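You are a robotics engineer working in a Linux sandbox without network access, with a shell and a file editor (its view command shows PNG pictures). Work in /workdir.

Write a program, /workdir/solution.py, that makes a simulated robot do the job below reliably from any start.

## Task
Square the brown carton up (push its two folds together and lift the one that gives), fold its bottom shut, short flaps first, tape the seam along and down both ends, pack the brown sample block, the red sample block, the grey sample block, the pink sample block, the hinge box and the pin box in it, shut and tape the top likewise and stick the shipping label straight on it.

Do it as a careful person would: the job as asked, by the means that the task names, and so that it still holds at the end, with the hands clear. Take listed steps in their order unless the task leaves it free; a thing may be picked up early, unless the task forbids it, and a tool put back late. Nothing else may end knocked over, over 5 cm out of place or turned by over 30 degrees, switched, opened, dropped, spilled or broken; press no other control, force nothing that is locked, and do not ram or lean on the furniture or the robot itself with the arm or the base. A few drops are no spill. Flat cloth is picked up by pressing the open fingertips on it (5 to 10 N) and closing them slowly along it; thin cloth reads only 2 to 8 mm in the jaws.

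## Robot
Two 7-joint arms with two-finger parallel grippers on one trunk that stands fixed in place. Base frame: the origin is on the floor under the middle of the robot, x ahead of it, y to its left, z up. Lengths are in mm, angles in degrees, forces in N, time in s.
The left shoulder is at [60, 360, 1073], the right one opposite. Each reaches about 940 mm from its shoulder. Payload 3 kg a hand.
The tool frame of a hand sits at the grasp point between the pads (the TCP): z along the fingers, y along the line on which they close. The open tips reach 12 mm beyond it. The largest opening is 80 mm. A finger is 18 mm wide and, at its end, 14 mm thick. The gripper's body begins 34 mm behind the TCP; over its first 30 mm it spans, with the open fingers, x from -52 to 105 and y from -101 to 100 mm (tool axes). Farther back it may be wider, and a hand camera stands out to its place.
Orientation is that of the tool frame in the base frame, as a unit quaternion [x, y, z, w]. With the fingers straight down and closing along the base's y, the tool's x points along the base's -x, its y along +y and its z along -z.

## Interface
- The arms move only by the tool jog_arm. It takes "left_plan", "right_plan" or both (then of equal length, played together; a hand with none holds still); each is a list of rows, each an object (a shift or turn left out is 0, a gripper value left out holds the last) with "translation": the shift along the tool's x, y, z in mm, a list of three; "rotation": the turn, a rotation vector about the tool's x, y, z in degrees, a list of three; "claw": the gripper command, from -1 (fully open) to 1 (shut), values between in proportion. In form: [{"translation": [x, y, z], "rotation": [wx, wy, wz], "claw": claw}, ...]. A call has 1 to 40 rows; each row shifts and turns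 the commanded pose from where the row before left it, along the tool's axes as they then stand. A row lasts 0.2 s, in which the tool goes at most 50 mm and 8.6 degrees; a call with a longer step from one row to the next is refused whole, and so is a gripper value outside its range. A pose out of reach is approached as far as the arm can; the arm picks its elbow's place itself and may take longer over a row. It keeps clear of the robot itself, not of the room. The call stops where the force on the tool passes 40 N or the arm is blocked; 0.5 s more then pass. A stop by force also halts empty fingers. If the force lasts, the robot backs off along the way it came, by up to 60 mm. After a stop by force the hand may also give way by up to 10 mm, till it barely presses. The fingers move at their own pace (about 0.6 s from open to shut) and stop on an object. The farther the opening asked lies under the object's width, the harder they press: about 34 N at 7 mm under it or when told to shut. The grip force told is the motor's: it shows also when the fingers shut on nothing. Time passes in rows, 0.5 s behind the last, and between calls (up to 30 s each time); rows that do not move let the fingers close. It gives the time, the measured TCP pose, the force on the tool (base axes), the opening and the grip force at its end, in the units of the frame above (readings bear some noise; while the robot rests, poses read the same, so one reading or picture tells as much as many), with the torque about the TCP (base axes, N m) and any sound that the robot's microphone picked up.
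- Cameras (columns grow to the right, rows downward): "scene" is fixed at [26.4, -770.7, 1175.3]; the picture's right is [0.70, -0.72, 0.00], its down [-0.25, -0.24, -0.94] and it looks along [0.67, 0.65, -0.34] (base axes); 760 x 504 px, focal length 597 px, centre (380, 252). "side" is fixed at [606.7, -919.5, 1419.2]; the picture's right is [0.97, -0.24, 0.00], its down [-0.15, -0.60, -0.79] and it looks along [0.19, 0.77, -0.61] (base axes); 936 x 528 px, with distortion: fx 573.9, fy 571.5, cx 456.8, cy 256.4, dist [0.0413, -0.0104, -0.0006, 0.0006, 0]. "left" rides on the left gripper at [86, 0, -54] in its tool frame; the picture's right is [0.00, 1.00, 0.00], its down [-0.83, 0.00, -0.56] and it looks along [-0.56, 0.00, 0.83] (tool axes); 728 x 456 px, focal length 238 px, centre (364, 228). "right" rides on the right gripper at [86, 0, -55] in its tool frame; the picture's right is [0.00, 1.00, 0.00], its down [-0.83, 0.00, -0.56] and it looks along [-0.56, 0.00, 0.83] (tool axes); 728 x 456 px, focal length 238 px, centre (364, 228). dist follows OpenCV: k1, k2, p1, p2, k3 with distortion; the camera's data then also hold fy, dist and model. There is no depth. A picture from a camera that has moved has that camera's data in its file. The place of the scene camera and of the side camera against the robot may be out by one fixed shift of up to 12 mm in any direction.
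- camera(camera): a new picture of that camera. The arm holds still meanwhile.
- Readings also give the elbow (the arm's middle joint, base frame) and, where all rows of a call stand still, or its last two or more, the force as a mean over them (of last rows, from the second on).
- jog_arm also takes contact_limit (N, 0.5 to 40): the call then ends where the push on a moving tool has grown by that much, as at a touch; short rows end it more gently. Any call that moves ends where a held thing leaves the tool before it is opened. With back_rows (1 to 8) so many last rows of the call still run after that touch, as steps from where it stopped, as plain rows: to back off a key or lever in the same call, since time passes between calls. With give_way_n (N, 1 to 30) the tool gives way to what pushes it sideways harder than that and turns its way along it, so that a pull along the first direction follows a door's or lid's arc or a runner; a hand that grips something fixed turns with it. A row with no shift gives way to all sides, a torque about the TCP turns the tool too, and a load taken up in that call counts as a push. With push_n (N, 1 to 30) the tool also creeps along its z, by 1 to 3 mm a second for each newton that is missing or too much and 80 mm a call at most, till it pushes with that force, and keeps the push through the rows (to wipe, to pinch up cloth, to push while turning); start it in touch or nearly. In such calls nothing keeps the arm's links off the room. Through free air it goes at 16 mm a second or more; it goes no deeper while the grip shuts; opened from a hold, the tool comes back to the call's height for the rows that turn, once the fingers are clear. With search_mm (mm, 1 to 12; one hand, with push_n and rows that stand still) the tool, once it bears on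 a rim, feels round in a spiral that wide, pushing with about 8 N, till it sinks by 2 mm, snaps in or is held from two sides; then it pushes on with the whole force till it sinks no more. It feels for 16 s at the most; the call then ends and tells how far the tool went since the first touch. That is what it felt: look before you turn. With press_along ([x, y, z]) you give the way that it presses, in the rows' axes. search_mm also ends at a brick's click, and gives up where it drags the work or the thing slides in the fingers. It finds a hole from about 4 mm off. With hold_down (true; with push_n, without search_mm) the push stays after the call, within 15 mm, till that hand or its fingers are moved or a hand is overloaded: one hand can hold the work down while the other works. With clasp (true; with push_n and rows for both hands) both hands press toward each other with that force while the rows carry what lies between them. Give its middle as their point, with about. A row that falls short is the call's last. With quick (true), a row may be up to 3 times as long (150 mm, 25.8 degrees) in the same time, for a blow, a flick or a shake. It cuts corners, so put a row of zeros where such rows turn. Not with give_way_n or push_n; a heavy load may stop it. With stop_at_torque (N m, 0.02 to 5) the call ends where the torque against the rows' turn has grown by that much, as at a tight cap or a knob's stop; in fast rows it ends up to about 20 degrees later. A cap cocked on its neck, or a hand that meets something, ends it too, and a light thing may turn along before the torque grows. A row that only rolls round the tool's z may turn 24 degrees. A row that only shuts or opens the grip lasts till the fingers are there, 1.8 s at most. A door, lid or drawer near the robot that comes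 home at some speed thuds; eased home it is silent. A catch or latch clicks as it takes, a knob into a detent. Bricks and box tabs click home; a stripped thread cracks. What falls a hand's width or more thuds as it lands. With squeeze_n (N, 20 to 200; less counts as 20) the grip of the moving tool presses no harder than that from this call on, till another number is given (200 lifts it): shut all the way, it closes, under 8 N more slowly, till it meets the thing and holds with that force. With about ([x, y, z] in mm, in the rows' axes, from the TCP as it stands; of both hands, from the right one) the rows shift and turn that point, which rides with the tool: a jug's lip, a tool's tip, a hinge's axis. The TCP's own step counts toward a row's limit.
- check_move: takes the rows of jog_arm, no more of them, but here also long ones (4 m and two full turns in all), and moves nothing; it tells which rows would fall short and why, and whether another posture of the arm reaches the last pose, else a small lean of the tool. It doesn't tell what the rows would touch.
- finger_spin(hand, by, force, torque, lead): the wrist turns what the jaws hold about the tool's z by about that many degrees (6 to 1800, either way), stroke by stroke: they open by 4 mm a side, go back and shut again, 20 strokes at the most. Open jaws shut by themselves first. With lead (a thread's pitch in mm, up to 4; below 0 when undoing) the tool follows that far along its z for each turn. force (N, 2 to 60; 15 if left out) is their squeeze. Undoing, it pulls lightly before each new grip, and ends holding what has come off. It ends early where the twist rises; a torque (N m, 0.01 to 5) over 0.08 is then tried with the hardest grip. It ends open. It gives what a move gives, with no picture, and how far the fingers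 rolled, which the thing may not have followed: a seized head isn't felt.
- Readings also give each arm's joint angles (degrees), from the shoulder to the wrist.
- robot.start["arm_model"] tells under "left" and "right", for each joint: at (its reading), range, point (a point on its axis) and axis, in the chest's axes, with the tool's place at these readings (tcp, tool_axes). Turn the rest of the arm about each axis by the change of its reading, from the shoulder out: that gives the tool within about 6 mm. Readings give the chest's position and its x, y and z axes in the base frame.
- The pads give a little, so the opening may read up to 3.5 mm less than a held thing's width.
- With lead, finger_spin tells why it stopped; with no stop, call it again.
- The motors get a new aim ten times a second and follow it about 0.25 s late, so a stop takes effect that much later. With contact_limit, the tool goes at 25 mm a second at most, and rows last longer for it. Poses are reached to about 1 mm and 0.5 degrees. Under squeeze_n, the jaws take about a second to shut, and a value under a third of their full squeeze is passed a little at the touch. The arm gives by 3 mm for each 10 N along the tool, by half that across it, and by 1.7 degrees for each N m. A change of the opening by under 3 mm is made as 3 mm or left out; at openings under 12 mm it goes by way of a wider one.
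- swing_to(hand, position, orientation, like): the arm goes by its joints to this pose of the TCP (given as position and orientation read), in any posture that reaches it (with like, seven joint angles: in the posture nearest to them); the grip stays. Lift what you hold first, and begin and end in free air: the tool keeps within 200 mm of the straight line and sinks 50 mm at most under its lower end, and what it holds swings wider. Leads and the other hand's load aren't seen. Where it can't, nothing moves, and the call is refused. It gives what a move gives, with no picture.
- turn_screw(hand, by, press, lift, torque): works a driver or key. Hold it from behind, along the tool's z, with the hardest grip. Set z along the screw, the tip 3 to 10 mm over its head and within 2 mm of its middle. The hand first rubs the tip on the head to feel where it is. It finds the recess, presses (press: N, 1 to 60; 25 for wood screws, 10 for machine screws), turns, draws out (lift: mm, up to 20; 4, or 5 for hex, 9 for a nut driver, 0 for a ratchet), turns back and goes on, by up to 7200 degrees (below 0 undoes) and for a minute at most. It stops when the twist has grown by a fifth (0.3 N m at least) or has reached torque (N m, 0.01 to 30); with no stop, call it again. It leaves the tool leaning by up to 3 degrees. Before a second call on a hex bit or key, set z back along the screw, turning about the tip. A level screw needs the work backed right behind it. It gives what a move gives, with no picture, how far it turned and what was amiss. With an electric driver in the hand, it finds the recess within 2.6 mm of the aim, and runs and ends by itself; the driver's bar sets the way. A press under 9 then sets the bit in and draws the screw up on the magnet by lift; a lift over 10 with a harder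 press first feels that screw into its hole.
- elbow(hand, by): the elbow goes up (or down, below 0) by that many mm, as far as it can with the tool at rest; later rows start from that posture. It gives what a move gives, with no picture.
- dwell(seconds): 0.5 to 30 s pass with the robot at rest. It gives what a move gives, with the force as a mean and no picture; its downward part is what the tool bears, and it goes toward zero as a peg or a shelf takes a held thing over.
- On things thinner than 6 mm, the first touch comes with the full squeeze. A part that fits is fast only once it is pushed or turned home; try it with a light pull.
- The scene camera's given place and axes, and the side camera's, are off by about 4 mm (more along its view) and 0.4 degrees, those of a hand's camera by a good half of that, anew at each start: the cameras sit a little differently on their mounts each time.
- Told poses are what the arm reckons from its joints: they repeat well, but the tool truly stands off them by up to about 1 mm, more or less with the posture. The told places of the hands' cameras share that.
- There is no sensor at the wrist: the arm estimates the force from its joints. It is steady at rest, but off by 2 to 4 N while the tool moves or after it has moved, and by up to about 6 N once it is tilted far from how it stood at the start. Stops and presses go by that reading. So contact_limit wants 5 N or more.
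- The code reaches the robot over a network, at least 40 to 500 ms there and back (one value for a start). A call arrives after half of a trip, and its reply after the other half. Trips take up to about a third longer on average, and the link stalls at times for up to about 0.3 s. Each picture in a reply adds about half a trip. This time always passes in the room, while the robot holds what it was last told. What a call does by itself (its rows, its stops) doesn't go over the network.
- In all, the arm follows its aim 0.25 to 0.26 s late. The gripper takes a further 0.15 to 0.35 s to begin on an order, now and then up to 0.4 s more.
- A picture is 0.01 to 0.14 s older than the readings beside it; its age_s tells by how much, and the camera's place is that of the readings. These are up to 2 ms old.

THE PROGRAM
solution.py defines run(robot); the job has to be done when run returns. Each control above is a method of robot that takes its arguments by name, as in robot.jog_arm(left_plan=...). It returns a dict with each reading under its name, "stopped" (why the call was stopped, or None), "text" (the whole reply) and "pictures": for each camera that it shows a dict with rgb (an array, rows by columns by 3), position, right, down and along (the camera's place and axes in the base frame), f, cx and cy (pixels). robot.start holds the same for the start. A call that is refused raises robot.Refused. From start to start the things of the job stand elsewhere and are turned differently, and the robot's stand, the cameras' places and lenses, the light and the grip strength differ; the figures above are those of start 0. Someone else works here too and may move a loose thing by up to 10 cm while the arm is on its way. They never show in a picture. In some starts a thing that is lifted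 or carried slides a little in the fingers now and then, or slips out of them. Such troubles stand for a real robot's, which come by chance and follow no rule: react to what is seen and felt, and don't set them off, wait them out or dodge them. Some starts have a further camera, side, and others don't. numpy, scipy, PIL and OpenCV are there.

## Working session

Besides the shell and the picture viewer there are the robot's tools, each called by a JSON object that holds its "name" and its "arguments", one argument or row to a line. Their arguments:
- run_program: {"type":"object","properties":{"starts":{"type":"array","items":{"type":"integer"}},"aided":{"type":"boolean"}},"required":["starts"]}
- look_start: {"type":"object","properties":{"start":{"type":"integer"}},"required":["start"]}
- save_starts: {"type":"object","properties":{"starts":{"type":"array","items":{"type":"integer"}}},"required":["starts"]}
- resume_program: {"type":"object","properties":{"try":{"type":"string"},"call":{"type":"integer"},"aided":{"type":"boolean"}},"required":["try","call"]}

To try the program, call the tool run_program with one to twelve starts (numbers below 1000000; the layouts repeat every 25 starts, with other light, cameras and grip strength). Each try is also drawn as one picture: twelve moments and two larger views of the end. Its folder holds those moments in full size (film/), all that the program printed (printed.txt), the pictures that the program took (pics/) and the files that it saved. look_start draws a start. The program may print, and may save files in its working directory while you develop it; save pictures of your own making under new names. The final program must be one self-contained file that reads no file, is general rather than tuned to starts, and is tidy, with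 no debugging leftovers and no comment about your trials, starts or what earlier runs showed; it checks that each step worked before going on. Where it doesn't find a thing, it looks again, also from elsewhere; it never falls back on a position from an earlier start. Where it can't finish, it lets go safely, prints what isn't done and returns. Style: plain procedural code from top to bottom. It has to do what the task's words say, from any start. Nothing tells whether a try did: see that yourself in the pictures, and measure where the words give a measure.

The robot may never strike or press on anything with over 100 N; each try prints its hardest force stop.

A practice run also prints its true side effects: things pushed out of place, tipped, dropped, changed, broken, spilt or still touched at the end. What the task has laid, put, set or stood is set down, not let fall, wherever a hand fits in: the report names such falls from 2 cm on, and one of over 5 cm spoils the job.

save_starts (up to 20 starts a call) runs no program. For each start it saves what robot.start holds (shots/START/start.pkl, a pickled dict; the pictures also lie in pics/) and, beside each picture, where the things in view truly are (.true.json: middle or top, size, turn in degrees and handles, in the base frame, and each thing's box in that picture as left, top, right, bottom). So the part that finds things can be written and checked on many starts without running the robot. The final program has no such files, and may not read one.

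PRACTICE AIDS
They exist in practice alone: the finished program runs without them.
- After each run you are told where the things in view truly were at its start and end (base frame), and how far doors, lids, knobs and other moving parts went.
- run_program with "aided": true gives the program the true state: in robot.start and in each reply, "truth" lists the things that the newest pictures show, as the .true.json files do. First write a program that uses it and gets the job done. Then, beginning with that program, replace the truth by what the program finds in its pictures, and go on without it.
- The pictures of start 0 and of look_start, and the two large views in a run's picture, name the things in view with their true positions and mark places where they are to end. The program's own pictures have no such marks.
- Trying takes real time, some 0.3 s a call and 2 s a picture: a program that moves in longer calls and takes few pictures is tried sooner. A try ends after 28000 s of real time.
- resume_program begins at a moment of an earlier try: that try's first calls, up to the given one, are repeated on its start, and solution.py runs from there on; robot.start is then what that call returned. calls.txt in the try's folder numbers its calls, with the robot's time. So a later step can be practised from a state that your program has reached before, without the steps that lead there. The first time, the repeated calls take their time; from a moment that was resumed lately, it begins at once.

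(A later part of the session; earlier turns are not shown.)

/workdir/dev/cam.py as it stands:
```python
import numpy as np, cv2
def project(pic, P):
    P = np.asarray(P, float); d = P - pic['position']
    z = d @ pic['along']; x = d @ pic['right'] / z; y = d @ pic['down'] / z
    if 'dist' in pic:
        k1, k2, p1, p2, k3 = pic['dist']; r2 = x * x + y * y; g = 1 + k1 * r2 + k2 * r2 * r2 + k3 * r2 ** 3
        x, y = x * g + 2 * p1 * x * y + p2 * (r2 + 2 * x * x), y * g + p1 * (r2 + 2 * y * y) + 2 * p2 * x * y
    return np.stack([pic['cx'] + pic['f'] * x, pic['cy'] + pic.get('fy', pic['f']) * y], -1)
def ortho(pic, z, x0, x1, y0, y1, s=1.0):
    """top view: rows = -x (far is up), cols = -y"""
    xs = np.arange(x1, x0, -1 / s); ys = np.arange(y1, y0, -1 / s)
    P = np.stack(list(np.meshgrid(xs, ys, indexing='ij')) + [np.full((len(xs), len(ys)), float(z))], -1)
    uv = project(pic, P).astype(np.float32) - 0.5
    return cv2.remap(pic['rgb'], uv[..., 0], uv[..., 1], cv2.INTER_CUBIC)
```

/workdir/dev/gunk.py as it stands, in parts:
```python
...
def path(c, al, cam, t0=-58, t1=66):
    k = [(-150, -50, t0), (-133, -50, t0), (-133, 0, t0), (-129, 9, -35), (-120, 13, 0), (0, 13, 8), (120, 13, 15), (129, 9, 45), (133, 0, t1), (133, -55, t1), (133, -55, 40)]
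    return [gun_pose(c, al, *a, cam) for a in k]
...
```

{"name": "run_program", "arguments": {
  "starts": [0,1,3,5,6,7,8,9,10,11,12,13],
  "aided": true
}}

```text
start 0: the program ran to its end; ended at 11 s after 9 calls; force stops 0; side effects: none; picture: runs/037_start0/film.png
truly, at the start (base frame, mm): brown carton middle [735.0, -205.0, 742.0], turned -90.0 degrees; sample block middle [581.0, -36.0, 751.0], turned -87.0 degrees; brown carton inside top [690.0, -205.0, 828.0], turned -90.0 degrees; sample block middle [782.0, 197.0, 751.0], turned -50.0 degrees; sample block middle [752.0, 51.0, 751.0], turned 7.0 degrees; sample block middle [659.0, 73.0, 751.0], turned -170.0 degrees; hinge box middle [765.0, -37.0, 756.0], turned 125.0 degrees; pin box middle [587.0, 161.0, 756.0], turned -83.0 degrees; shipping label middle [865.0, 25.0, 815.0], turned -90.0 degrees; brown carton left bottom flap middle [645.0, -170.0, 749.0], turned to 0.0 degrees (shut 90.0, open 0.0); brown carton front bottom flap middle [641.0, -205.0, 742.0], turned to 0.0 degrees (shut 90.0, open 0.0); brown carton back bottom flap middle [641.0, -375.0, 752.0], turned to 0.0 degrees (shut 90.0, open 0.0); brown carton right bottom flap middle [645.0, -410.0, 745.0], turned to -0.0 degrees (shut 90.0, open 0.0); brown carton left wall middle [735.0, -170.0, 749.0], turned to 2.0 degrees (shut 90.0, open 0.0); brown carton back wall middle [735.0, -375.0, 752.0], turned to 178.0 degrees (shut 90.0, open 0.0); label feeder middle [891.0, 25.0, 777.0], turned -90.0 degrees
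truly, at the end (base frame, mm): brown carton middle [735.0, -205.0, 742.0], turned -90.0 degrees; sample block middle [581.0, -36.0, 751.0], turned -87.0 degrees; brown carton inside top [690.0, -205.0, 828.0], turned -90.0 degrees; sample block middle [782.0, 197.0, 751.0], turned -50.0 degrees; sample block middle [752.0, 51.0, 751.0], turned 7.0 degrees; sample block middle [659.0, 73.0, 751.0], turned -170.0 degrees; hinge box middle [765.0, -37.0, 756.0], turned 125.0 degrees; pin box middle [587.0, 161.0, 756.0], turned -83.0 degrees; shipping label middle [865.0, 25.0, 815.0], turned -90.0 degrees; red tape gun middle [729.0, -626.0, 769.0], turned 10.0 degrees; label feeder middle [891.0, 25.0, 777.0], turned -90.0 degrees; brown carton left wall middle [735.0, -170.0, 749.0], turned to 2.0 degrees (shut 90.0, open 0.0); brown carton right wall middle [735.0, -410.0, 745.0], turned to 2.0 degrees (shut 90.0, open 0.0); brown carton right bottom flap middle [645.0, -410.0, 745.0], turned to -0.0 degrees (shut 90.0, open 0.0); brown carton left top flap middle [825.0, -170.0, 749.0], turned to 0.0 degrees (shut 90.0, open 0.0); brown carton left bottom flap middle [645.0, -170.0, 749.0], turned to 0.0 degrees (shut 90.0, open 0.0)
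truly, parts that move: brown carton left bottom flap turns from 90 (shut) to 0 (open) degrees: 0 at the start, 0 to 0 on the way, 0 at the end; brown carton front bottom flap turns from 90 (shut) to 0 (open) degrees: 0 at the start, 0 to 0 on the way, 0 at the end; brown carton back bottom flap turns from 90 (shut) to 0 (open) degrees: 0 at the start, 0 to 0 on the way, 0 at the end; brown carton right bottom flap turns from 90 (shut) to 0 (open) degrees: -0 at the start, -0 to -0 on the way, -0 at the end; brown carton left wall turns from 90 (shut) to 0 (open) degrees: 2 at the start, 2 to 2 on the way, 2 at the end; brown carton back wall turns from 90 (shut) to 0 (open) degrees: 178 at the start, 178 to 178 on the way, 178 at the end; brown carton right wall turns from 90 (shut) to 0 (open) degrees: 2 at the start, 2 to 2 on the way, 2 at the end; brown carton back top flap turns from 90 (shut) to 0 (open) degrees: 0 at the start, 0 to 0 on the way, 0 at the end
10.0

start 1: the program ran to its end; ended at 7 s after 9 calls; force stops 0; side effects: none; picture: runs/037_start1/film.png
truly, at the start (base frame, mm): brown carton middle [727.0, -328.0, 742.0], turned -88.0 degrees; sample block middle [571.0, -135.0, 751.0], turned -106.0 degrees; brown carton inside top [682.0, -329.0, 828.0], turned -88.0 degrees; sample block middle [770.0, -91.0, 751.0], turned -147.0 degrees; sample block middle [658.0, -111.0, 751.0], turned -88.0 degrees; sample block middle [627.0, 151.0, 751.0], turned -64.0 degrees; hinge box middle [778.0, 61.0, 756.0], turned -68.0 degrees; pin box middle [634.0, -6.0, 756.0], turned -92.0 degrees; shipping label middle [891.0, -122.0, 815.0], turned -64.0 degrees; brown carton left bottom flap middle [635.0, -296.0,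 749.0], turned to 0.0 degrees (shut 90.0, open 0.0); brown carton front bottom flap middle [633.0, -331.0, 742.0], turned to 0.0 degrees (shut 90.0, open 0.0); brown carton back bottom flap middle [639.0, -501.0, 752.0], turned to 0.0 degrees (shut 90.0, open 0.0); brown carton left wall middle [725.0, -292.0, 749.0], turned to 2.0 degrees (shut 90.0, open 0.0); brown carton right bottom flap middle [644.0, -536.0, 745.0], turned to -0.0 degrees (shut 90.0, open 0.0)
truly, at the end (base frame, mm): brown carton middle [727.0, -328.0, 742.0], turned -88.0 degrees; sample block middle [571.0, -135.0, 751.0], turned -106.0 degrees; brown carton inside top [682.0, -329.0, 828.0], turned -88.0 degrees; sample block middle [770.0, -91.0, 751.0], turned -147.0 degrees; sample block middle [658.0, -111.0, 751.0], turned -88.0 degrees; sample block middle [627.0, 151.0, 751.0], turned -64.0 degrees; hinge box middle [778.0, 61.0, 756.0], turned -68.0 degrees; pin box middle [634.0, -6.0, 756.0], turned -92.0 degrees; shipping label middle [891.0, -122.0, 815.0], turned -64.0 degrees; red tape gun middle [751.0, -692.0, 769.0], turned 18.0 degrees; brown carton right wall middle [734.0, -533.0, 745.0], turned to 2.0 degrees (shut 90.0, open 0.0); brown carton right bottom flap middle [644.0, -536.0, 745.0], turned to -0.0 degrees (shut 90.0, open 0.0); brown carton back wall middle [733.0, -497.0, 752.0], turned to 178.0 degrees (shut 90.0, open 0.0); brown carton back bottom flap middle [639.0, -501.0, 752.0], turned to 0.0 degrees (shut 90.0, open 0.0); brown carton back top flap middle [826.0, -494.0, 752.0], turned to 0.0 degrees (shut 90.0, open 0.0); label feeder middle [915.0, -110.0, 777.0], turned -64.0 degrees
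truly, parts that move: brown carton left bottom flap turns from 90 (shut) to 0 (open) degrees: 0 at the start, 0 to 0 on the way, 0 at the end; brown carton front bottom flap turns from 90 (shut) to 0 (open) degrees: 0 at the start, 0 to 0 on the way, 0 at the end; brown carton back bottom flap turns from 90 (shut) to 0 (open) degrees: 0 at the start, 0 to 0 on the way, 0 at the end; brown carton left wall turns from 90 (shut) to 0 (open) degrees: 2 at the start, 2 to 2 on the way, 2 at the end; brown carton right bottom flap turns from 90 (shut) to 0 (open) degrees: -0 at the start, -0 to -0 on the way, -0 at the end; brown carton back wall turns from 90 (shut) to 0 (open) degrees: 178 at the start, 178 to 178 on the way, 178 at the end; brown carton right wall turns from 90 (shut) to 0 (open) degrees: 2 at the start, 2 to 2 on the way, 2 at the end; brown carton left top flap turns from 90 (shut) to 0 (open) degrees: 0 at the start, 0 to 0 on the way, 0 at the end
6.6

start 3: the program ran to its end; ended at 8 s after 9 calls; force stops 0; side effects: none; picture: runs/037_start3/film.png
truly, at the start (base frame, mm): brown carton middle [646.0, -241.0, 742.0], turned -88.0 degrees; sample block middle [588.0, -49.0, 751.0], turned 135.0 degrees; brown carton inside top [601.0, -242.0, 828.0], turned -88.0 degrees; sample block middle [599.0, 64.0, 751.0], turned -178.0 degrees; sample block middle [676.0, -16.0, 751.0], turned -92.0 degrees; sample block middle [706.0, 227.0, 751.0], turned -18.0 degrees; hinge box middle [763.0, 37.0, 756.0], turned -74.0 degrees; pin box middle [858.0, 188.0, 756.0], turned -88.0 degrees; shipping label middle [855.0, 0.0, 815.0], turned -100.0 degrees; brown carton left wall middle [645.0, -206.0, 749.0], turned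 to 2.0 degrees (shut 90.0, open 0.0); brown carton left bottom flap middle [555.0, -208.0, 749.0], turned to 0.0 degrees (shut 90.0, open 0.0); brown carton front bottom flap middle [552.0, -243.0, 742.0], turned to 0.0 degrees (shut 90.0, open 0.0); brown carton back wall middle [651.0, -410.0, 752.0], turned to 178.0 degrees (shut 90.0, open 0.0); brown carton back bottom flap middle [557.0, -413.0, 752.0], turned to 0.0 degrees (shut 90.0, open 0.0); brown carton left top flap middle [735.0, -203.0, 749.0], turned to 0.0 degrees (shut 90.0, open 0.0); brown carton front top flap middle [739.0, -238.0, 742.0], turned to 0.0 degrees (shut 90.0, open 0.0)
truly, at the end (base frame, mm): brown carton middle [646.0, -241.0, 742.0], turned -88.0 degrees; sample block middle [588.0, -49.0, 751.0], turned 135.0 degrees; brown carton inside top [601.0, -242.0, 828.0], turned -88.0 degrees; sample block middle [599.0, 64.0, 751.0], turned -178.0 degrees; sample block middle [676.0, -16.0, 751.0], turned -92.0 degrees; sample block middle [706.0, 227.0, 751.0], turned -18.0 degrees; hinge box middle [763.0, 37.0, 756.0], turned -74.0 degrees; pin box middle [858.0, 188.0, 756.0], turned -88.0 degrees; shipping label middle [855.0, 0.0, 815.0], turned -100.0 degrees; red tape gun middle [745.0, -623.0, 769.0], turned 1.0 degrees; label feeder middle [881.0, -5.0, 777.0], turned -100.0 degrees; brown carton right wall middle [652.0, -446.0, 745.0], turned to 2.0 degrees (shut 90.0, open 0.0); brown carton right top flap middle [742.0, -443.0, 745.0], turned to -0.0 degrees (shut 90.0, open 0.0); brown carton back wall middle [651.0, -410.0, 752.0], turned to 178.0 degrees (shut 90.0, open 0.0); brown carton back top flap middle [745.0, -408.0, 752.0], turned to 0.0 degrees (shut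 90.0, open 0.0); brown carton right bottom flap middle [562.0, -448.0, 745.0], turned to -0.0 degrees (shut 90.0, open 0.0)
truly, parts that move: brown carton left wall turns from 90 (shut) to 0 (open) degrees: 2 at the start, 2 to 2 on the way, 2 at the end; brown carton left bottom flap turns from 90 (shut) to 0 (open) degrees: 0 at the start, 0 to 0 on the way, 0 at the end; brown carton front bottom flap turns from 90 (shut) to 0 (open) degrees: 0 at the start, 0 to 0 on the way, 0 at the end; brown carton back wall turns from 90 (shut) to 0 (open) degrees: 178 at the start, 178 to 178 on the way, 178 at the end; brown carton back bottom flap turns from 90 (shut) to 0 (open) degrees: 0 at the start, 0 to 0 on the way, 0 at the end; brown carton left top flap turns from 90 (shut) to 0 (open) degrees: 0 at the start, 0 to 0 on the way, 0 at the end; brown carton front top flap turns from 90 (shut) to 0 (open) degrees: 0 at the start, 0 to 0 on the way, 0 at the end; brown carton right wall turns from 90 (shut) to 0 (open) degrees: 2 at the start, 2 to 2 on the way, 2 at the end
7.6

start 5: the program ran to its end; ended at 8 s after 9 calls; force stops 0; side effects: none; picture: runs/037_start5/film.png
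truly, at the start (base frame, mm): brown carton middle [737.0, -156.0, 742.0], turned -99.0 degrees; sample block middle [624.0, 94.0, 751.0], turned -86.0 degrees; brown carton inside top [693.0, -149.0, 828.0], turned -99.0 degrees; sample block middle [572.0, 218.0, 751.0], turned 78.0 degrees; sample block middle [877.0, 221.0, 751.0], turned -134.0 degrees; sample block middle [748.0, 270.0, 751.0], turned 76.0 degrees; hinge box middle [737.0, 92.0, 756.0], turned 106.0 degrees; pin box middle [665.0, 251.0, 756.0], turned -68.0 degrees; shipping label middle [907.0, 81.0, 815.0], turned -111.0 degrees; brown carton back bottom flap middle [618.0, -310.0, 752.0], turned to 0.0 degrees (shut 90.0, open 0.0); brown carton front bottom flap middle [644.0, -142.0, 742.0], turned to 0.0 degrees (shut 90.0, open 0.0); brown carton left bottom flap middle [653.0, -108.0, 749.0], turned to 0.0 degrees (shut 90.0, open 0.0); brown carton back wall middle [711.0, -324.0, 752.0], turned to 178.0 degrees (shut 90.0, open 0.0); brown carton right bottom flap middle [617.0, -345.0, 745.0], turned to -0.0 degrees (shut 90.0, open 0.0); brown carton left wall middle [742.0, -121.0, 749.0], turned to 2.0 degrees (shut 90.0, open 0.0); brown carton right wall middle [706.0, -359.0, 745.0], turned to 2.0 degrees (shut 90.0, open 0.0)
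truly, at the end (base frame, mm): brown carton middle [737.0, -156.0, 742.0], turned -99.0 degrees; sample block middle [624.0, 94.0, 751.0], turned -86.0 degrees; brown carton inside top [693.0, -149.0, 828.0], turned -99.0 degrees; sample block middle [572.0, 218.0, 751.0], turned 78.0 degrees; sample block middle [877.0, 221.0, 751.0], turned -134.0 degrees; sample block middle [748.0, 270.0, 751.0], turned 76.0 degrees; hinge box middle [737.0, 92.0, 756.0], turned 106.0 degrees; pin box middle [665.0, 251.0, 756.0], turned -68.0 degrees; shipping label middle [907.0, 81.0, 815.0], turned -111.0 degrees; label feeder middle [931.0, 72.0, 777.0], turned -111.0 degrees; brown carton left wall middle [742.0, -121.0, 749.0], turned to 2.0 degrees (shut 90.0, open 0.0); brown carton left bottom flap middle [653.0, -108.0, 749.0], turned to 0.0 degrees (shut 90.0, open 0.0); red tape gun middle [850.0, -557.0, 769.0], turned 6.0 degrees; brown carton left top flap middle [831.0, -135.0, 749.0], turned to 0.0 degrees (shut 90.0, open 0.0); brown carton front bottom flap middle [644.0, -142.0, 742.0], turned to 0.0 degrees (shut 90.0, open 0.0); brown carton front top flap middle [830.0, -170.0, 742.0], turned to 0.0 degrees (shut 90.0, open 0.0)
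truly, parts that move: brown carton back bottom flap turns from 90 (shut) to 0 (open) degrees: 0 at the start, 0 to 0 on the way, 0 at the end; brown carton front bottom flap turns from 90 (shut) to 0 (open) degrees: 0 at the start, 0 to 0 on the way, 0 at the end; brown carton left bottom flap turns from 90 (shut) to 0 (open) degrees: 0 at the start, 0 to 0 on the way, 0 at the end; brown carton back wall turns from 90 (shut) to 0 (open) degrees: 178 at the start, 178 to 178 on the way, 178 at the end; brown carton right bottom flap turns from 90 (shut) to 0 (open) degrees: -0 at the start, -0 to -0 on the way, -0 at the end; brown carton left wall turns from 90 (shut) to 0 (open) degrees: 2 at the start, 2 to 2 on the way, 2 at the end; brown carton right wall turns from 90 (shut) to 0 (open) degrees: 2 at the start, 2 to 2 on the way, 2 at the end; brown carton right top flap turns from 90 (shut) to 0 (open) degrees: -0 at the start, -0 to -0 on the way, -0 at the end
7.6

start 6: the program ran to its end; ended at 9 s after 9 calls; force stops 0; side effects: none; picture: runs/037_start6/film.png
truly, at the start (base frame, mm): brown carton middle [709.0, -138.0, 742.0], turned -91.0 degrees; sample block middle [591.0, 50.0, 751.0], turned 172.0 degrees; brown carton inside top [665.0, -137.0, 828.0], turned -91.0 degrees; sample block middle [595.0, 133.0, 751.0], turned 22.0 degrees; sample block middle [685.0, 45.0, 751.0], turned -105.0 degrees; sample block middle [683.0, 146.0, 751.0], turned -80.0 degrees; hinge box middle [776.0, 91.0, 756.0], turned -72.0 degrees; pin box middle [764.0, 193.0, 756.0], turned 126.0 degrees; shipping label middle [869.0, 68.0, 815.0], turned -99.0 degrees; brown carton back bottom flap middle [611.0, -305.0, 752.0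], turned to 0.0 degrees (shut 90.0, open 0.0); brown carton front bottom flap middle [615.0, -135.0, 742.0], turned to 0.0 degrees (shut 90.0, open 0.0); brown carton left bottom flap middle [620.0, -100.0, 749.0], turned to 0.0 degrees (shut 90.0, open 0.0); brown carton right bottom flap middle [614.0, -341.0, 745.0], turned to -0.0 degrees (shut 90.0, open 0.0); brown carton back wall middle [705.0, -307.0, 752.0], turned to 178.0 degrees (shut 90.0, open 0.0); brown carton left wall middle [710.0, -103.0, 749.0], turned to 2.0 degrees (shut 90.0, open 0.0); brown carton right wall middle [704.0, -343.0, 745.0], turned to 2.0 degrees (shut 90.0, open 0.0)
truly, at the end (base frame, mm): brown carton middle [709.0, -138.0, 742.0], turned -91.0 degrees; sample block middle [591.0, 50.0, 751.0], turned 172.0 degrees; brown carton inside top [665.0, -137.0, 828.0], turned -91.0 degrees; sample block middle [595.0, 133.0, 751.0], turned 22.0 degrees; sample block middle [685.0, 45.0, 751.0], turned -105.0 degrees; sample block middle [683.0, 146.0, 751.0], turned -80.0 degrees; hinge box middle [776.0, 91.0, 756.0], turned -72.0 degrees; pin box middle [764.0, 193.0, 756.0], turned 126.0 degrees; shipping label middle [869.0, 68.0, 815.0], turned -99.0 degrees; red tape gun middle [751.0, -548.0, 769.0], turned 22.0 degrees; label feeder middle [894.0, 64.0, 777.0], turned -99.0 degrees; brown carton left wall middle [710.0, -103.0, 749.0], turned to 2.0 degrees (shut 90.0, open 0.0); brown carton left top flap middle [800.0, -105.0, 749.0], turned to 0.0 degrees (shut 90.0, open 0.0); brown carton left bottom flap middle [620.0, -100.0, 749.0], turned to 0.0 degrees (shut 90.0, open 0.0); brown carton front top flap middle [803.0, -140.0, 742.0], turned to 0.0 degrees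 (shut 90.0, open 0.0); brown carton front bottom flap middle [615.0, -135.0, 742.0], turned to 0.0 degrees (shut 90.0, open 0.0)
truly, parts that move: brown carton back bottom flap turns from 90 (shut) to 0 (open) degrees: 0 at the start, 0 to 0 on the way, 0 at the end; brown carton front bottom flap turns from 90 (shut) to 0 (open) degrees: 0 at the start, 0 to 0 on the way, 0 at the end; brown carton left bottom flap turns from 90 (shut) to 0 (open) degrees: 0 at the start, 0 to 0 on the way, 0 at the end; brown carton right bottom flap turns from 90 (shut) to 0 (open) degrees: -0 at the start, -0 to -0 on the way, -0 at the end; brown carton back wall turns from 90 (shut) to 0 (open) degrees: 178 at the start, 178 to 178 on the way, 178 at the end; brown carton left wall turns from 90 (shut) to 0 (open) degrees: 2 at the start, 2 to 2 on the way, 2 at the end; brown carton right wall turns from 90 (shut) to 0 (open) degrees: 2 at the start, 2 to 2 on the way, 2 at the end; brown carton back top flap turns from 90 (shut) to 0 (open) degrees: 0 at the start, 0 to 0 on the way, 0 at the end
8.4

start 7: the program ran to its end; ended at 9 s after 9 calls; force stops 0; side effects: none; picture: runs/037_start7/film.png
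truly, at the start (base frame, mm): brown carton middle [770.0, -285.0, 742.0], turned -89.0 degrees; sample block middle [680.0, 137.0, 751.0], turned 162.0 degrees; brown carton inside top [725.0, -285.0, 828.0], turned -89.0 degrees; sample block middle [601.0, 50.0, 751.0], turned -92.0 degrees; sample block middle [647.0, -75.0, 751.0], turned -15.0 degrees; sample block middle [681.0, 50.0, 751.0], turned -88.0 degrees; hinge box middle [761.0, -55.0, 756.0], turned -88.0 degrees; pin box middle [773.0, 62.0, 756.0], turned 3.0 degrees; shipping label middle [865.0, -25.0, 815.0], turned -90.0 degrees; brown carton left bottom flap middle [679.0, -251.0, 749.0], turned to 0.0 degrees (shut 90.0, open 0.0); brown carton front bottom flap middle [676.0, -286.0, 742.0], turned to 0.0 degrees (shut 90.0, open 0.0); brown carton back bottom flap middle [679.0, -456.0, 752.0], turned to 0.0 degrees (shut 90.0, open 0.0); brown carton left wall middle [769.0, -249.0, 749.0], turned to 2.0 degrees (shut 90.0, open 0.0); brown carton right bottom flap middle [684.0, -491.0, 745.0], turned to -0.0 degrees (shut 90.0, open 0.0); brown carton back wall middle [773.0, -454.0, 752.0], turned to 178.0 degrees (shut 90.0, open 0.0); brown carton left top flap middle [859.0, -248.0, 749.0], turned to 0.0 degrees (shut 90.0, open 0.0)
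truly, at the end (base frame, mm): brown carton middle [770.0, -285.0, 742.0], turned -89.0 degrees; sample block middle [680.0, 137.0, 751.0], turned 162.0 degrees; brown carton inside top [725.0, -285.0, 828.0], turned -89.0 degrees; sample block middle [601.0, 50.0, 751.0], turned -92.0 degrees; sample block middle [647.0, -75.0, 751.0], turned -15.0 degrees; sample block middle [681.0, 50.0, 751.0], turned -88.0 degrees; hinge box middle [761.0, -55.0, 756.0], turned -88.0 degrees; pin box middle [773.0, 62.0, 756.0], turned 3.0 degrees; shipping label middle [865.0, -25.0, 815.0], turned -90.0 degrees; red tape gun middle [729.0, -676.0, 769.0], turned 10.0 degrees; label feeder middle [891.0, -25.0, 777.0], turned -90.0 degrees; brown carton right bottom flap middle [684.0, -491.0, 745.0], turned to -0.0 degrees (shut 90.0, open 0.0); brown carton right wall middle [773.0, -490.0, 745.0], turned to 2.0 degrees (shut 90.0, open 0.0); brown carton back bottom flap middle [679.0, -456.0, 752.0], turned to 0.0 degrees (shut 90.0, open 0.0); brown carton back wall middle [773.0, -454.0, 752.0], turned to 178.0 degrees (shut 90.0, open 0.0); brown carton right top flap middle [863.0, -488.0, 745.0], turned to -0.0 degrees (shut 90.0, open 0.0)
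truly, parts that move: brown carton left bottom flap turns from 90 (shut) to 0 (open) degrees: 0 at the start, 0 to 0 on the way, 0 at the end; brown carton front bottom flap turns from 90 (shut) to 0 (open) degrees: 0 at the start, 0 to 0 on the way, 0 at the end; brown carton back bottom flap turns from 90 (shut) to 0 (open) degrees: 0 at the start, 0 to 0 on the way, 0 at the end; brown carton left wall turns from 90 (shut) to 0 (open) degrees: 2 at the start, 2 to 2 on the way, 2 at the end; brown carton right bottom flap turns from 90 (shut) to 0 (open) degrees: -0 at the start, -0 to -0 on the way, -0 at the end; brown carton back wall turns from 90 (shut) to 0 (open) degrees: 178 at the start, 178 to 178 on the way, 178 at the end; brown carton left top flap turns from 90 (shut) to 0 (open) degrees: 0 at the start, 0 to 0 on the way, 0 at the end; brown carton right wall turns from 90 (shut) to 0 (open) degrees: 2 at the start, 2 to 2 on the way, 2 at the end
8.8

start 8: the program ran to its end; ended at 7 s after 9 calls; force stops 0; side effects: none; picture: runs/037_start8/film.png
truly, at the start (base frame, mm): brown carton middle [727.0, -297.0, 742.0], turned -92.0 degrees; sample block middle [598.0, -53.0, 751.0], turned -88.0 degrees; brown carton inside top [682.0, -295.0, 828.0], turned -92.0 degrees; sample block middle [674.0, 201.0, 751.0], turned -114.0 degrees; sample block middle [701.0, -95.0, 751.0], turned -61.0 degrees; sample block middle [842.0, 110.0, 751.0], turned 63.0 degrees; hinge box middle [798.0, -74.0, 756.0], turned 89.0 degrees; pin box middle [680.0, 74.0, 756.0], turned -77.0 degrees; shipping label middle [895.0, -65.0, 815.0], turned -109.0 degrees; brown carton front bottom flap middle [633.0, -293.0, 742.0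], turned to 0.0 degrees (shut 90.0, open 0.0); brown carton left bottom flap middle [638.0, -258.0, 749.0], turned to 0.0 degrees (shut 90.0, open 0.0); brown carton back bottom flap middle [626.0, -463.0, 752.0], turned to 0.0 degrees (shut 90.0, open 0.0); brown carton right bottom flap middle [629.0, -498.0, 745.0], turned to -0.0 degrees (shut 90.0, open 0.0); brown carton left wall middle [728.0, -262.0, 749.0], turned to 2.0 degrees (shut 90.0, open 0.0); brown carton back wall middle [720.0, -466.0, 752.0], turned to 178.0 degrees (shut 90.0, open 0.0); brown carton left top flap middle [818.0, -265.0, 749.0], turned to 0.0 degrees (shut 90.0, open 0.0)
truly, at the end (base frame, mm): brown carton middle [727.0, -297.0, 742.0], turned -92.0 degrees; sample block middle [598.0, -53.0, 751.0], turned -88.0 degrees; brown carton inside top [682.0, -295.0, 828.0], turned -92.0 degrees; sample block middle [674.0, 201.0, 751.0], turned -114.0 degrees; sample block middle [701.0, -95.0, 751.0], turned -61.0 degrees; sample block middle [842.0, 110.0, 751.0], turned 63.0 degrees; hinge box middle [798.0, -74.0, 756.0], turned 89.0 degrees; pin box middle [680.0, 74.0, 756.0], turned -77.0 degrees; shipping label middle [895.0, -65.0, 815.0], turned -109.0 degrees; red tape gun middle [765.0, -675.0, 769.0], turned 14.0 degrees; brown carton back wall middle [720.0, -466.0, 752.0], turned to 178.0 degrees (shut 90.0, open 0.0); brown carton right bottom flap middle [629.0, -498.0, 745.0], turned to -0.0 degrees (shut 90.0, open 0.0); brown carton back bottom flap middle [626.0, -463.0, 752.0], turned to 0.0 degrees (shut 90.0, open 0.0); label feeder middle [920.0, -74.0, 777.0], turned -109.0 degrees; brown carton back top flap middle [814.0, -470.0, 752.0], turned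 to 0.0 degrees (shut 90.0, open 0.0); brown carton left wall middle [728.0, -262.0, 749.0], turned to 2.0 degrees (shut 90.0, open 0.0)
truly, parts that move: brown carton front bottom flap turns from 90 (shut) to 0 (open) degrees: 0 at the start, 0 to 0 on the way, 0 at the end; brown carton left bottom flap turns from 90 (shut) to 0 (open) degrees: 0 at the start, 0 to 0 on the way, 0 at the end; brown carton back bottom flap turns from 90 (shut) to 0 (open) degrees: 0 at the start, 0 to 0 on the way, 0 at the end; brown carton right bottom flap turns from 90 (shut) to 0 (open) degrees: -0 at the start, -0 to -0 on the way, -0 at the end; brown carton left wall turns from 90 (shut) to 0 (open) degrees: 2 at the start, 2 to 2 on the way, 2 at the end; brown carton back wall turns from 90 (shut) to 0 (open) degrees: 178 at the start, 178 to 178 on the way, 178 at the end; brown carton left top flap turns from 90 (shut) to 0 (open) degrees: 0 at the start, 0 to 0 on the way, 0 at the end; brown carton back top flap turns from 90 (shut) to 0 (open) degrees: 0 at the start, 0 to 0 on the way, 0 at the end
7.0

start 9: the program ran to its end; ended at 10 s after 9 calls; force stops 0; side effects: none; picture: runs/037_start9/film.png
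truly, at the start (base frame, mm): brown carton middle [669.0, -239.0, 742.0], turned -89.0 degrees; sample block middle [603.0, -41.0, 751.0], turned -126.0 degrees; brown carton inside top [625.0, -240.0, 828.0], turned -89.0 degrees; sample block middle [604.0, 65.0, 751.0], turned 149.0 degrees; sample block middle [741.0, 5.0, 751.0], turned 126.0 degrees; sample block middle [712.0, 172.0, 751.0], turned 90.0 degrees; hinge box middle [788.0, 137.0, 756.0], turned -86.0 degrees; pin box middle [796.0, 236.0, 756.0], turned -71.0 degrees; shipping label middle [879.0, -8.0, 815.0], turned -107.0 degrees; brown carton left bottom flap middle [578.0, -206.0, 749.0], turned to 0.0 degrees (shut 90.0, open 0.0); brown carton front bottom flap middle [575.0, -241.0, 742.0], turned to 0.0 degrees (shut 90.0, open 0.0); brown carton back bottom flap middle [579.0, -411.0, 752.0], turned to 0.0 degrees (shut 90.0, open 0.0); brown carton left wall middle [668.0, -204.0, 749.0], turned to 2.0 degrees (shut 90.0, open 0.0); brown carton right bottom flap middle [584.0, -446.0, 745.0], turned to -0.0 degrees (shut 90.0, open 0.0); brown carton back wall middle [673.0, -409.0, 752.0], turned to 178.0 degrees (shut 90.0, open 0.0); brown carton right wall middle [674.0, -444.0, 745.0], turned to 2.0 degrees (shut 90.0, open 0.0)
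truly, at the end (base frame, mm): brown carton middle [669.0, -239.0, 742.0], turned -89.0 degrees; sample block middle [603.0, -41.0, 751.0], turned -126.0 degrees; brown carton inside top [625.0, -240.0, 828.0], turned -89.0 degrees; sample block middle [604.0, 65.0, 751.0], turned 149.0 degrees; sample block middle [741.0, 5.0, 751.0], turned 126.0 degrees; sample block middle [712.0, 172.0, 751.0], turned 90.0 degrees; hinge box middle [788.0, 137.0, 756.0], turned -86.0 degrees; pin box middle [796.0, 236.0, 756.0], turned -71.0 degrees; shipping label middle [879.0, -8.0, 815.0], turned -107.0 degrees; red tape gun middle [806.0, -598.0, 769.0], turned 12.0 degrees; label feeder middle [904.0, -16.0, 777.0], turned -107.0 degrees; brown carton right wall middle [674.0, -444.0, 745.0], turned to 2.0 degrees (shut 90.0, open 0.0); brown carton right top flap middle [764.0, -442.0, 745.0], turned to -0.0 degrees (shut 90.0, open 0.0); brown carton back wall middle [673.0, -409.0, 752.0], turned to 178.0 degrees (shut 90.0, open 0.0); brown carton right bottom flap middle [584.0, -446.0, 745.0], turned to -0.0 degrees (shut 90.0, open 0.0); brown carton back top flap middle [767.0, -407.0, 752.0], turned to 0.0 degrees (shut 90.0, open 0.0)
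truly, parts that move: brown carton left bottom flap turns from 90 (shut) to 0 (open) degrees: 0 at the start, 0 to 0 on the way, 0 at the end; brown carton front bottom flap turns from 90 (shut) to 0 (open) degrees: 0 at the start, 0 to 0 on the way, 0 at the end; brown carton back bottom flap turns from 90 (shut) to 0 (open) degrees: 0 at the start, 0 to 0 on the way, 0 at the end; brown carton left wall turns from 90 (shut) to 0 (open) degrees: 2 at the start, 2 to 2 on the way, 2 at the end; brown carton right bottom flap turns from 90 (shut) to 0 (open) degrees: -0 at the start, -0 to -0 on the way, -0 at the end; brown carton back wall turns from 90 (shut) to 0 (open) degrees: 178 at the start, 178 to 178 on the way, 178 at the end; brown carton right wall turns from 90 (shut) to 0 (open) degrees: 2 at the start, 2 to 2 on the way, 2 at the end; brown carton back top flap turns from 90 (shut) to 0 (open) degrees: 0 at the start, 0 to 0 on the way, 0 at the end
9.3

start 10: the program ran to its end; ended at 10 s after 9 calls; force stops 0; side effects: none; picture: runs/037_start10/film.png
truly, at the start (base frame, mm): brown carton middle [711.0, -150.0, 742.0], turned -84.0 degrees; sample block middle [588.0, 148.0, 751.0], turned 8.0 degrees; brown carton inside top [667.0, -155.0, 828.0], turned -84.0 degrees; sample block middle [708.0, 277.0, 751.0], turned 64.0 degrees; sample block middle [619.0, 32.0, 751.0], turned -85.0 degrees; sample block middle [611.0, 264.0, 751.0], turned -4.0 degrees; hinge box middle [751.0, 130.0, 756.0], turned -81.0 degrees; pin box middle [870.0, 239.0, 756.0], turned 147.0 degrees; shipping label middle [844.0, 101.0, 815.0], turned -100.0 degrees; brown carton left bottom flap middle [618.0, -125.0, 749.0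], turned to 0.0 degrees (shut 90.0, open 0.0); brown carton front bottom flap middle [618.0, -160.0, 742.0], turned to 0.0 degrees (shut 90.0, open 0.0); brown carton left wall middle [708.0, -115.0, 749.0], turned to 2.0 degrees (shut 90.0, open 0.0); brown carton back bottom flap middle [636.0, -329.0, 752.0], turned to 0.0 degrees (shut 90.0, open 0.0); brown carton back wall middle [729.0, -319.0, 752.0], turned to 178.0 degrees (shut 90.0, open 0.0); brown carton left top flap middle [797.0, -106.0, 749.0], turned to 0.0 degrees (shut 90.0, open 0.0); brown carton front top flap middle [805.0, -140.0, 742.0], turned to 0.0 degrees (shut 90.0, open 0.0)
truly, at the end (base frame, mm): brown carton middle [711.0, -150.0, 742.0], turned -84.0 degrees; sample block middle [588.0, 148.0, 751.0], turned 8.0 degrees; brown carton inside top [667.0, -155.0, 828.0], turned -84.0 degrees; sample block middle [708.0, 277.0, 751.0], turned 64.0 degrees; sample block middle [619.0, 32.0, 751.0], turned -85.0 degrees; sample block middle [611.0, 264.0, 751.0], turned -4.0 degrees; hinge box middle [751.0, 130.0, 756.0], turned -81.0 degrees; pin box middle [870.0, 239.0, 756.0], turned 147.0 degrees; shipping label middle [844.0, 101.0, 815.0], turned -100.0 degrees; label feeder middle [870.0, 96.0, 777.0], turned -100.0 degrees; red tape gun middle [809.0, -544.0, 769.0], turned 8.0 degrees; brown carton left top flap middle [797.0, -106.0, 749.0], turned to 0.0 degrees (shut 90.0, open 0.0); brown carton left wall middle [708.0, -115.0, 749.0], turned to 2.0 degrees (shut 90.0, open 0.0); brown carton front top flap middle [805.0, -140.0, 742.0], turned to 0.0 degrees (shut 90.0, open 0.0); brown carton left bottom flap middle [618.0, -125.0, 749.0], turned to 0.0 degrees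 (shut 90.0, open 0.0); brown carton front bottom flap middle [618.0, -160.0, 742.0], turned to 0.0 degrees (shut 90.0, open 0.0)
truly, parts that move: brown carton left bottom flap turns from 90 (shut) to 0 (open) degrees: 0 at the start, 0 to 0 on the way, 0 at the end; brown carton front bottom flap turns from 90 (shut) to 0 (open) degrees: 0 at the start, 0 to 0 on the way, 0 at the end; brown carton left wall turns from 90 (shut) to 0 (open) degrees: 2 at the start, 2 to 2 on the way, 2 at the end; brown carton back bottom flap turns from 90 (shut) to 0 (open) degrees: 0 at the start, 0 to 0 on the way, 0 at the end; brown carton back wall turns from 90 (shut) to 0 (open) degrees: 178 at the start, 178 to 178 on the way, 178 at the end; brown carton left top flap turns from 90 (shut) to 0 (open) degrees: 0 at the start, 0 to 0 on the way, 0 at the end; brown carton front top flap turns from 90 (shut) to 0 (open) degrees: 0 at the start, 0 to 0 on the way, 0 at the end; brown carton right bottom flap turns from 90 (shut) to 0 (open) degrees: -0 at the start, -0 to -0 on the way, -0 at the end
8.7

start 11: the program ran to its end; ended at 10 s after 9 calls; force stops 0; side effects: none; picture: runs/037_start11/film.png
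truly, at the start (base frame, mm): brown carton middle [698.0, -242.0, 742.0], turned -94.0 degrees; sample block middle [594.0, -72.0, 751.0], turned 7.0 degrees; brown carton inside top [654.0, -239.0, 828.0], turned -94.0 degrees; sample block middle [621.0, 48.0, 751.0], turned 137.0 degrees; sample block middle [757.0, -39.0, 751.0], turned -97.0 degrees; sample block middle [876.0, 83.0, 751.0], turned 92.0 degrees; hinge box middle [756.0, 192.0, 756.0], turned 46.0 degrees; pin box middle [742.0, 61.0, 756.0], turned 81.0 degrees; shipping label middle [880.0, -65.0, 815.0], turned -112.0 degrees; brown carton back bottom flap middle [593.0, -405.0, 752.0], turned to 0.0 degrees (shut 90.0, open 0.0); brown carton right bottom flap middle [595.0, -441.0, 745.0], turned to -0.0 degrees (shut 90.0, open 0.0); brown carton back wall middle [687.0, -412.0, 752.0], turned to 178.0 degrees (shut 90.0, open 0.0); brown carton front bottom flap middle [605.0, -236.0, 742.0], turned to 0.0 degrees (shut 90.0, open 0.0); brown carton right wall middle [684.0, -447.0, 745.0], turned to 2.0 degrees (shut 90.0, open 0.0); brown carton left bottom flap middle [611.0, -201.0, 749.0], turned to 0.0 degrees (shut 90.0, open 0.0); brown carton left wall middle [701.0, -207.0, 749.0], turned to 2.0 degrees (shut 90.0, open 0.0)
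truly, at the end (base frame, mm): brown carton middle [698.0, -242.0, 742.0], turned -94.0 degrees; sample block middle [594.0, -72.0, 751.0], turned 7.0 degrees; brown carton inside top [654.0, -239.0, 828.0], turned -94.0 degrees; sample block middle [621.0, 48.0, 751.0], turned 137.0 degrees; sample block middle [757.0, -39.0, 751.0], turned -97.0 degrees; sample block middle [876.0, 83.0, 751.0], turned 92.0 degrees; hinge box middle [756.0, 192.0, 756.0], turned 46.0 degrees; pin box middle [742.0, 61.0, 756.0], turned 81.0 degrees; shipping label middle [880.0, -65.0, 815.0], turned -112.0 degrees; red tape gun middle [729.0, -688.0, 769.0], turned 21.0 degrees; label feeder middle [904.0, -75.0, 777.0], turned -112.0 degrees; brown carton right wall middle [684.0, -447.0, 745.0], turned to 2.0 degrees (shut 90.0, open 0.0); brown carton right top flap middle [774.0, -453.0, 745.0], turned to -0.0 degrees (shut 90.0, open 0.0); brown carton back wall middle [687.0, -412.0, 752.0], turned to 178.0 degrees (shut 90.0, open 0.0); brown carton back top flap middle [780.0, -418.0, 752.0], turned to 0.0 degrees (shut 90.0, open 0.0); brown carton right bottom flap middle [595.0, -441.0, 745.0], turned to -0.0 degrees (shut 90.0, open 0.0)
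truly, parts that move: brown carton back bottom flap turns from 90 (shut) to 0 (open) degrees: 0 at the start, 0 to 0 on the way, 0 at the end; brown carton right bottom flap turns from 90 (shut) to 0 (open) degrees: -0 at the start, -0 to -0 on the way, -0 at the end; brown carton back wall turns from 90 (shut) to 0 (open) degrees: 178 at the start, 178 to 178 on the way, 178 at the end; brown carton front bottom flap turns from 90 (shut) to 0 (open) degrees: 0 at the start, 0 to 0 on the way, 0 at the end; brown carton right wall turns from 90 (shut) to 0 (open) degrees: 2 at the start, 2 to 2 on the way, 2 at the end; brown carton left bottom flap turns from 90 (shut) to 0 (open) degrees: 0 at the start, 0 to 0 on the way, 0 at the end; brown carton left wall turns from 90 (shut) to 0 (open) degrees: 2 at the start, 2 to 2 on the way, 2 at the end; brown carton back top flap turns from 90 (shut) to 0 (open) degrees: 0 at the start, 0 to 0 on the way, 0 at the end
9.2

start 12: the program ran to its end; ended at 9 s after 9 calls; force stops 0; side effects: none; picture: runs/037_start12/film.png
truly, at the start (base frame, mm): brown carton middle [730.0, -267.0, 742.0], turned -72.0 degrees; sample block middle [575.0, -89.0, 751.0], turned 75.0 degrees; brown carton inside top [688.0, -281.0, 828.0], turned -72.0 degrees; sample block middle [606.0, 88.0, 751.0], turned 0.0 degrees; sample block middle [667.0, -13.0, 751.0], turned -14.0 degrees; sample block middle [625.0, 175.0, 751.0], turned 117.0 degrees; hinge box middle [765.0, -39.0, 756.0], turned -92.0 degrees; pin box middle [783.0, 129.0, 756.0], turned -101.0 degrees; shipping label middle [861.0, -14.0, 815.0], turned -106.0 degrees; brown carton left bottom flap middle [634.0, -262.0, 749.0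], turned to 0.0 degrees (shut 90.0, open 0.0); brown carton front bottom flap middle [641.0, -296.0, 742.0], turned to 0.0 degrees (shut 90.0, open 0.0); label feeder middle [886.0, -21.0, 777.0], turned -106.0 degrees; brown carton back bottom flap middle [694.0, -458.0, 752.0], turned to 0.0 degrees (shut 90.0, open 0.0); brown carton left wall middle [719.0, -234.0, 749.0], turned to 2.0 degrees (shut 90.0, open 0.0); brown carton right bottom flap middle [708.0, -490.0, 745.0], turned to -0.0 degrees (shut 90.0, open 0.0); brown carton back wall middle [783.0, -428.0, 752.0], turned to 178.0 degrees (shut 90.0, open 0.0)
truly, at the end (base frame, mm): brown carton middle [730.0, -267.0, 742.0], turned -72.0 degrees; sample block middle [575.0, -89.0, 751.0], turned 75.0 degrees; brown carton inside top [688.0, -281.0, 828.0], turned -72.0 degrees; sample block middle [606.0, 88.0, 751.0], turned 0.0 degrees; sample block middle [667.0, -13.0, 751.0], turned -14.0 degrees; sample block middle [625.0, 175.0, 751.0], turned 117.0 degrees; hinge box middle [765.0, -39.0, 756.0], turned -92.0 degrees; pin box middle [783.0, 129.0, 756.0], turned -101.0 degrees; shipping label middle [861.0, -14.0, 815.0], turned -106.0 degrees; red tape gun middle [772.0, -622.0, 769.0], turned 7.0 degrees; label feeder middle [886.0, -21.0, 777.0], turned -106.0 degrees; brown carton right bottom flap middle [708.0, -490.0, 745.0], turned to -0.0 degrees (shut 90.0, open 0.0); brown carton back bottom flap middle [694.0, -458.0, 752.0], turned to 0.0 degrees (shut 90.0, open 0.0); brown carton back wall middle [783.0, -428.0, 752.0], turned to 178.0 degrees (shut 90.0, open 0.0); brown carton left top flap middle [805.0, -206.0, 749.0], turned to 0.0 degrees (shut 90.0, open 0.0);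 brown carton right top flap middle [879.0, -434.0, 745.0], turned to -0.0 degrees (shut 90.0, open 0.0)
truly, parts that move: brown carton left bottom flap turns from 90 (shut) to 0 (open) degrees: 0 at the start, 0 to 0 on the way, 0 at the end; brown carton front bottom flap turns from 90 (shut) to 0 (open) degrees: 0 at the start, 0 to 0 on the way, 0 at the end; brown carton back bottom flap turns from 90 (shut) to 0 (open) degrees: 0 at the start, 0 to 0 on the way, 0 at the end; brown carton left wall turns from 90 (shut) to 0 (open) degrees: 2 at the start, 2 to 2 on the way, 2 at the end; brown carton right bottom flap turns from 90 (shut) to 0 (open) degrees: -0 at the start, -0 to -0 on the way, -0 at the end; brown carton back wall turns from 90 (shut) to 0 (open) degrees: 178 at the start, 178 to 178 on the way, 178 at the end; brown carton left top flap turns from 90 (shut) to 0 (open) degrees: 0 at the start, 0 to 0 on the way, 0 at the end; brown carton front top flap turns from 90 (shut) to 0 (open) degrees: 0 at the start, 0 to 0 on the way, 0 at the end
8.1

start 13: the program ran to its end; ended at 9 s after 9 calls; force stops 0; side effects: none; picture: runs/037_start13/film.png
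truly, at the start (base frame, mm): brown carton middle [740.0, -123.0, 742.0], turned -90.0 degrees; sample block middle [619.0, 150.0, 751.0], turned -170.0 degrees; brown carton inside top [695.0, -123.0, 828.0], turned -90.0 degrees; sample block middle [591.0, 262.0, 751.0], turned 110.0 degrees; sample block middle [785.0, 60.0, 751.0], turned 94.0 degrees; sample block middle [670.0, 77.0, 751.0], turned -177.0 degrees; hinge box middle [667.0, 296.0, 756.0], turned 96.0 degrees; pin box middle [731.0, 179.0, 756.0], turned -153.0 degrees; shipping label middle [913.0, 89.0, 815.0], turned -109.0 degrees; brown carton back bottom flap middle [646.0, -293.0, 752.0], turned to 0.0 degrees (shut 90.0, open 0.0); brown carton right bottom flap middle [650.0, -328.0, 745.0], turned to -0.0 degrees (shut 90.0, open 0.0); brown carton back wall middle [740.0, -293.0, 752.0], turned to 178.0 degrees (shut 90.0, open 0.0); brown carton front bottom flap middle [646.0, -123.0, 742.0], turned to 0.0 degrees (shut 90.0, open 0.0); brown carton left bottom flap middle [650.0, -88.0, 749.0], turned to 0.0 degrees (shut 90.0, open 0.0); brown carton right wall middle [740.0, -328.0, 745.0], turned to 2.0 degrees (shut 90.0, open 0.0); brown carton left wall middle [740.0, -88.0, 749.0], turned to 2.0 degrees (shut 90.0, open 0.0)
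truly, at the end (base frame, mm): brown carton middle [740.0, -123.0, 742.0], turned -90.0 degrees; sample block middle [619.0, 150.0, 751.0], turned -170.0 degrees; brown carton inside top [695.0, -123.0, 828.0], turned -90.0 degrees; sample block middle [591.0, 262.0, 751.0], turned 110.0 degrees; sample block middle [785.0, 60.0, 751.0], turned 94.0 degrees; sample block middle [670.0, 77.0, 751.0], turned -177.0 degrees; hinge box middle [667.0, 296.0, 756.0], turned 96.0 degrees; pin box middle [731.0, 179.0, 756.0], turned -153.0 degrees; shipping label middle [913.0, 89.0, 815.0], turned -109.0 degrees; red tape gun middle [764.0, -541.0, 769.0], turned 6.0 degrees; brown carton left wall middle [740.0, -88.0, 749.0], turned to 2.0 degrees (shut 90.0, open 0.0); brown carton left top flap middle [830.0, -88.0, 749.0], turned to 0.0 degrees (shut 90.0, open 0.0); brown carton left bottom flap middle [650.0, -88.0, 749.0], turned to 0.0 degrees (shut 90.0, open 0.0); label feeder middle [938.0, 80.0, 777.0], turned -109.0 degrees; brown carton front top flap middle [834.0, -123.0, 742.0], turned to 0.0 degrees (shut 90.0, open 0.0); brown carton front bottom flap middle [646.0, -123.0, 742.0], turned to 0.0 degrees (shut 90.0, open 0.0)
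truly, parts that move: brown carton back bottom flap turns from 90 (shut) to 0 (open) degrees: 0 at the start, 0 to 0 on the way, 0 at the end; brown carton right bottom flap turns from 90 (shut) to 0 (open) degrees: -0 at the start, -0 to -0 on the way, -0 at the end; brown carton back wall turns from 90 (shut) to 0 (open) degrees: 178 at the start, 178 to 178 on the way, 178 at the end; brown carton front bottom flap turns from 90 (shut) to 0 (open) degrees: 0 at the start, 0 to 0 on the way, 0 at the end; brown carton left bottom flap turns from 90 (shut) to 0 (open) degrees: 0 at the start, 0 to 0 on the way, 0 at the end; brown carton right wall turns from 90 (shut) to 0 (open) degrees: 2 at the start, 2 to 2 on the way, 2 at the end; brown carton left wall turns from 90 (shut) to 0 (open) degrees: 2 at the start, 2 to 2 on the way, 2 at the end; brown carton back top flap turns from 90 (shut) to 0 (open) degrees: 0 at the start, 0 to 0 on the way, 0 at the end
8.5
```

```bash
ls /workdir/runs | tail -13
```

```text
036_start2
037_start0
037_start1
037_start10
037_start11
037_start12
037_start13
037_start3
037_start5
037_start6
037_start7
037_start8
037_start9
```

```bash
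cd /workdir
ls runs/037_start0 runs/037_start0/pics | head -40; cat > dev/v1.py <<'EOF'
import pickle,glob,sys,numpy as np,cv2
sys.path.insert(0,'/workdir/dev')
from cam import *
ST=[0,1,3,5,6,7,8,9,10,11,12,13]
def load(s,n): return pickle.load(open(f'/workdir/runs/037_start{s}/{n}.pkl','rb'))
if __name__=='__main__':
    ims=[cv2.resize(load(s,n)['pic']['rgb'][...,::-1],None,fx=.7,fy=.7,interpolation=cv2.INTER_AREA) for s,n in ((1,'c'),(5,'c'),(6,'c'),(7,'d'),(12,'d'),(9,'f'),(10,'a'),(11,'e'),(13,'f'))]
    cv2.imwrite('/workdir/tmp/a.png',np.vstack([np.hstack(ims[i:i+3]) for i in (0,3,6)]))
    d=load(0,'a'); print(d['pic'].keys()); 
    for t in d['truth']:
        if 'carton' not in t['name']: print({k:v for k,v in t.items() if k!='box'})
    for t in load(0,'f')['truth']:
        if 'gun' in t['name']: print(t)
EOF
python3 dev/v1.py
```

```text
runs/037_start0:
a.pkl
b.pkl
c.pkl
calls.txt
d.pkl
e.pkl
f.pkl
film
film.png
pics
printed.txt
solution.py
trace.txt

runs/037_start0/pics:
000_left.json
000_left.png
000_right.json
000_right.png
000_scene.json
000_scene.png
000_side.json
000_side.png
002_left.json
002_left.png
003_right.json
003_right.png
006_left.json
006_left.png
007_right.json
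007_right.png
009_left.json
009_left.png
010_right.json
010_right.png
dict_keys(['position', 'right', 'down', 'along', 'f', 'cx', 'cy', 'age_s', 'rgb'])
{'name': 'sample block', 'centre': [581.0, -36.0, 751.0], 'size': [70.0, 48.0, 22.0], 'yaw': -87.0, 'tilt': 0, 'foot_top_z': [740.0, 762.0]}
{'name': 'sample block', 'centre': [782.0, 197.0, 751.0], 'size': [70.0, 48.0, 22.0], 'yaw': -50.0, 'tilt': 0, 'foot_top_z': [740.0, 762.0]}
{'name': 'sample block', 'centre': [752.0, 51.0, 751.0], 'size': [70.0, 48.0, 22.0], 'yaw': 7.0, 'tilt': 0, 'foot_top_z': [740.0, 762.0]}
{'name': 'sample block', 'centre': [659.0, 73.0, 751.0], 'size': [70.0, 48.0, 22.0], 'yaw': -170.0, 'tilt': 0, 'foot_top_z': [740.0, 762.0]}
{'name': 'hinge box', 'centre': [765.0, -37.0, 756.0], 'size': [72.0, 45.0, 32.0], 'yaw': 125.0, 'tilt': 0, 'foot_top_z': [740.0, 772.0]}
{'name': 'pin box', 'centre': [587.0, 161.0, 756.0], 'size': [72.0, 45.0, 32.0], 'yaw': -83.0, 'tilt': 0, 'foot_top_z': [740.0, 772.0]}
{'name': 'shipping label', 'centre': [865.0, 25.0, 815.0], 'size': [76.0, 114.0, 0.0], 'yaw': -90.0, 'tilt': 0, 'foot_top_z': [814.0, 816.0]}
{'name': 'label feeder', 'centre': [891.0, 25.0, 777.0], 'size': [120.0, 118.0, 75.0], 'yaw': -90.0, 'tilt': 0, 'foot_top_z': [740.0, 815.0]}
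{'name': 'red tape gun', 'centre': [729.0, -626.0, 769.0], 'size': [307.0, 125.0, 58.0], 'yaw': 10.0, 'tilt': 0, 'foot_top_z': [740.0, 798.0], 'handles': [[640.0, -659.0, 769.0]]}
```

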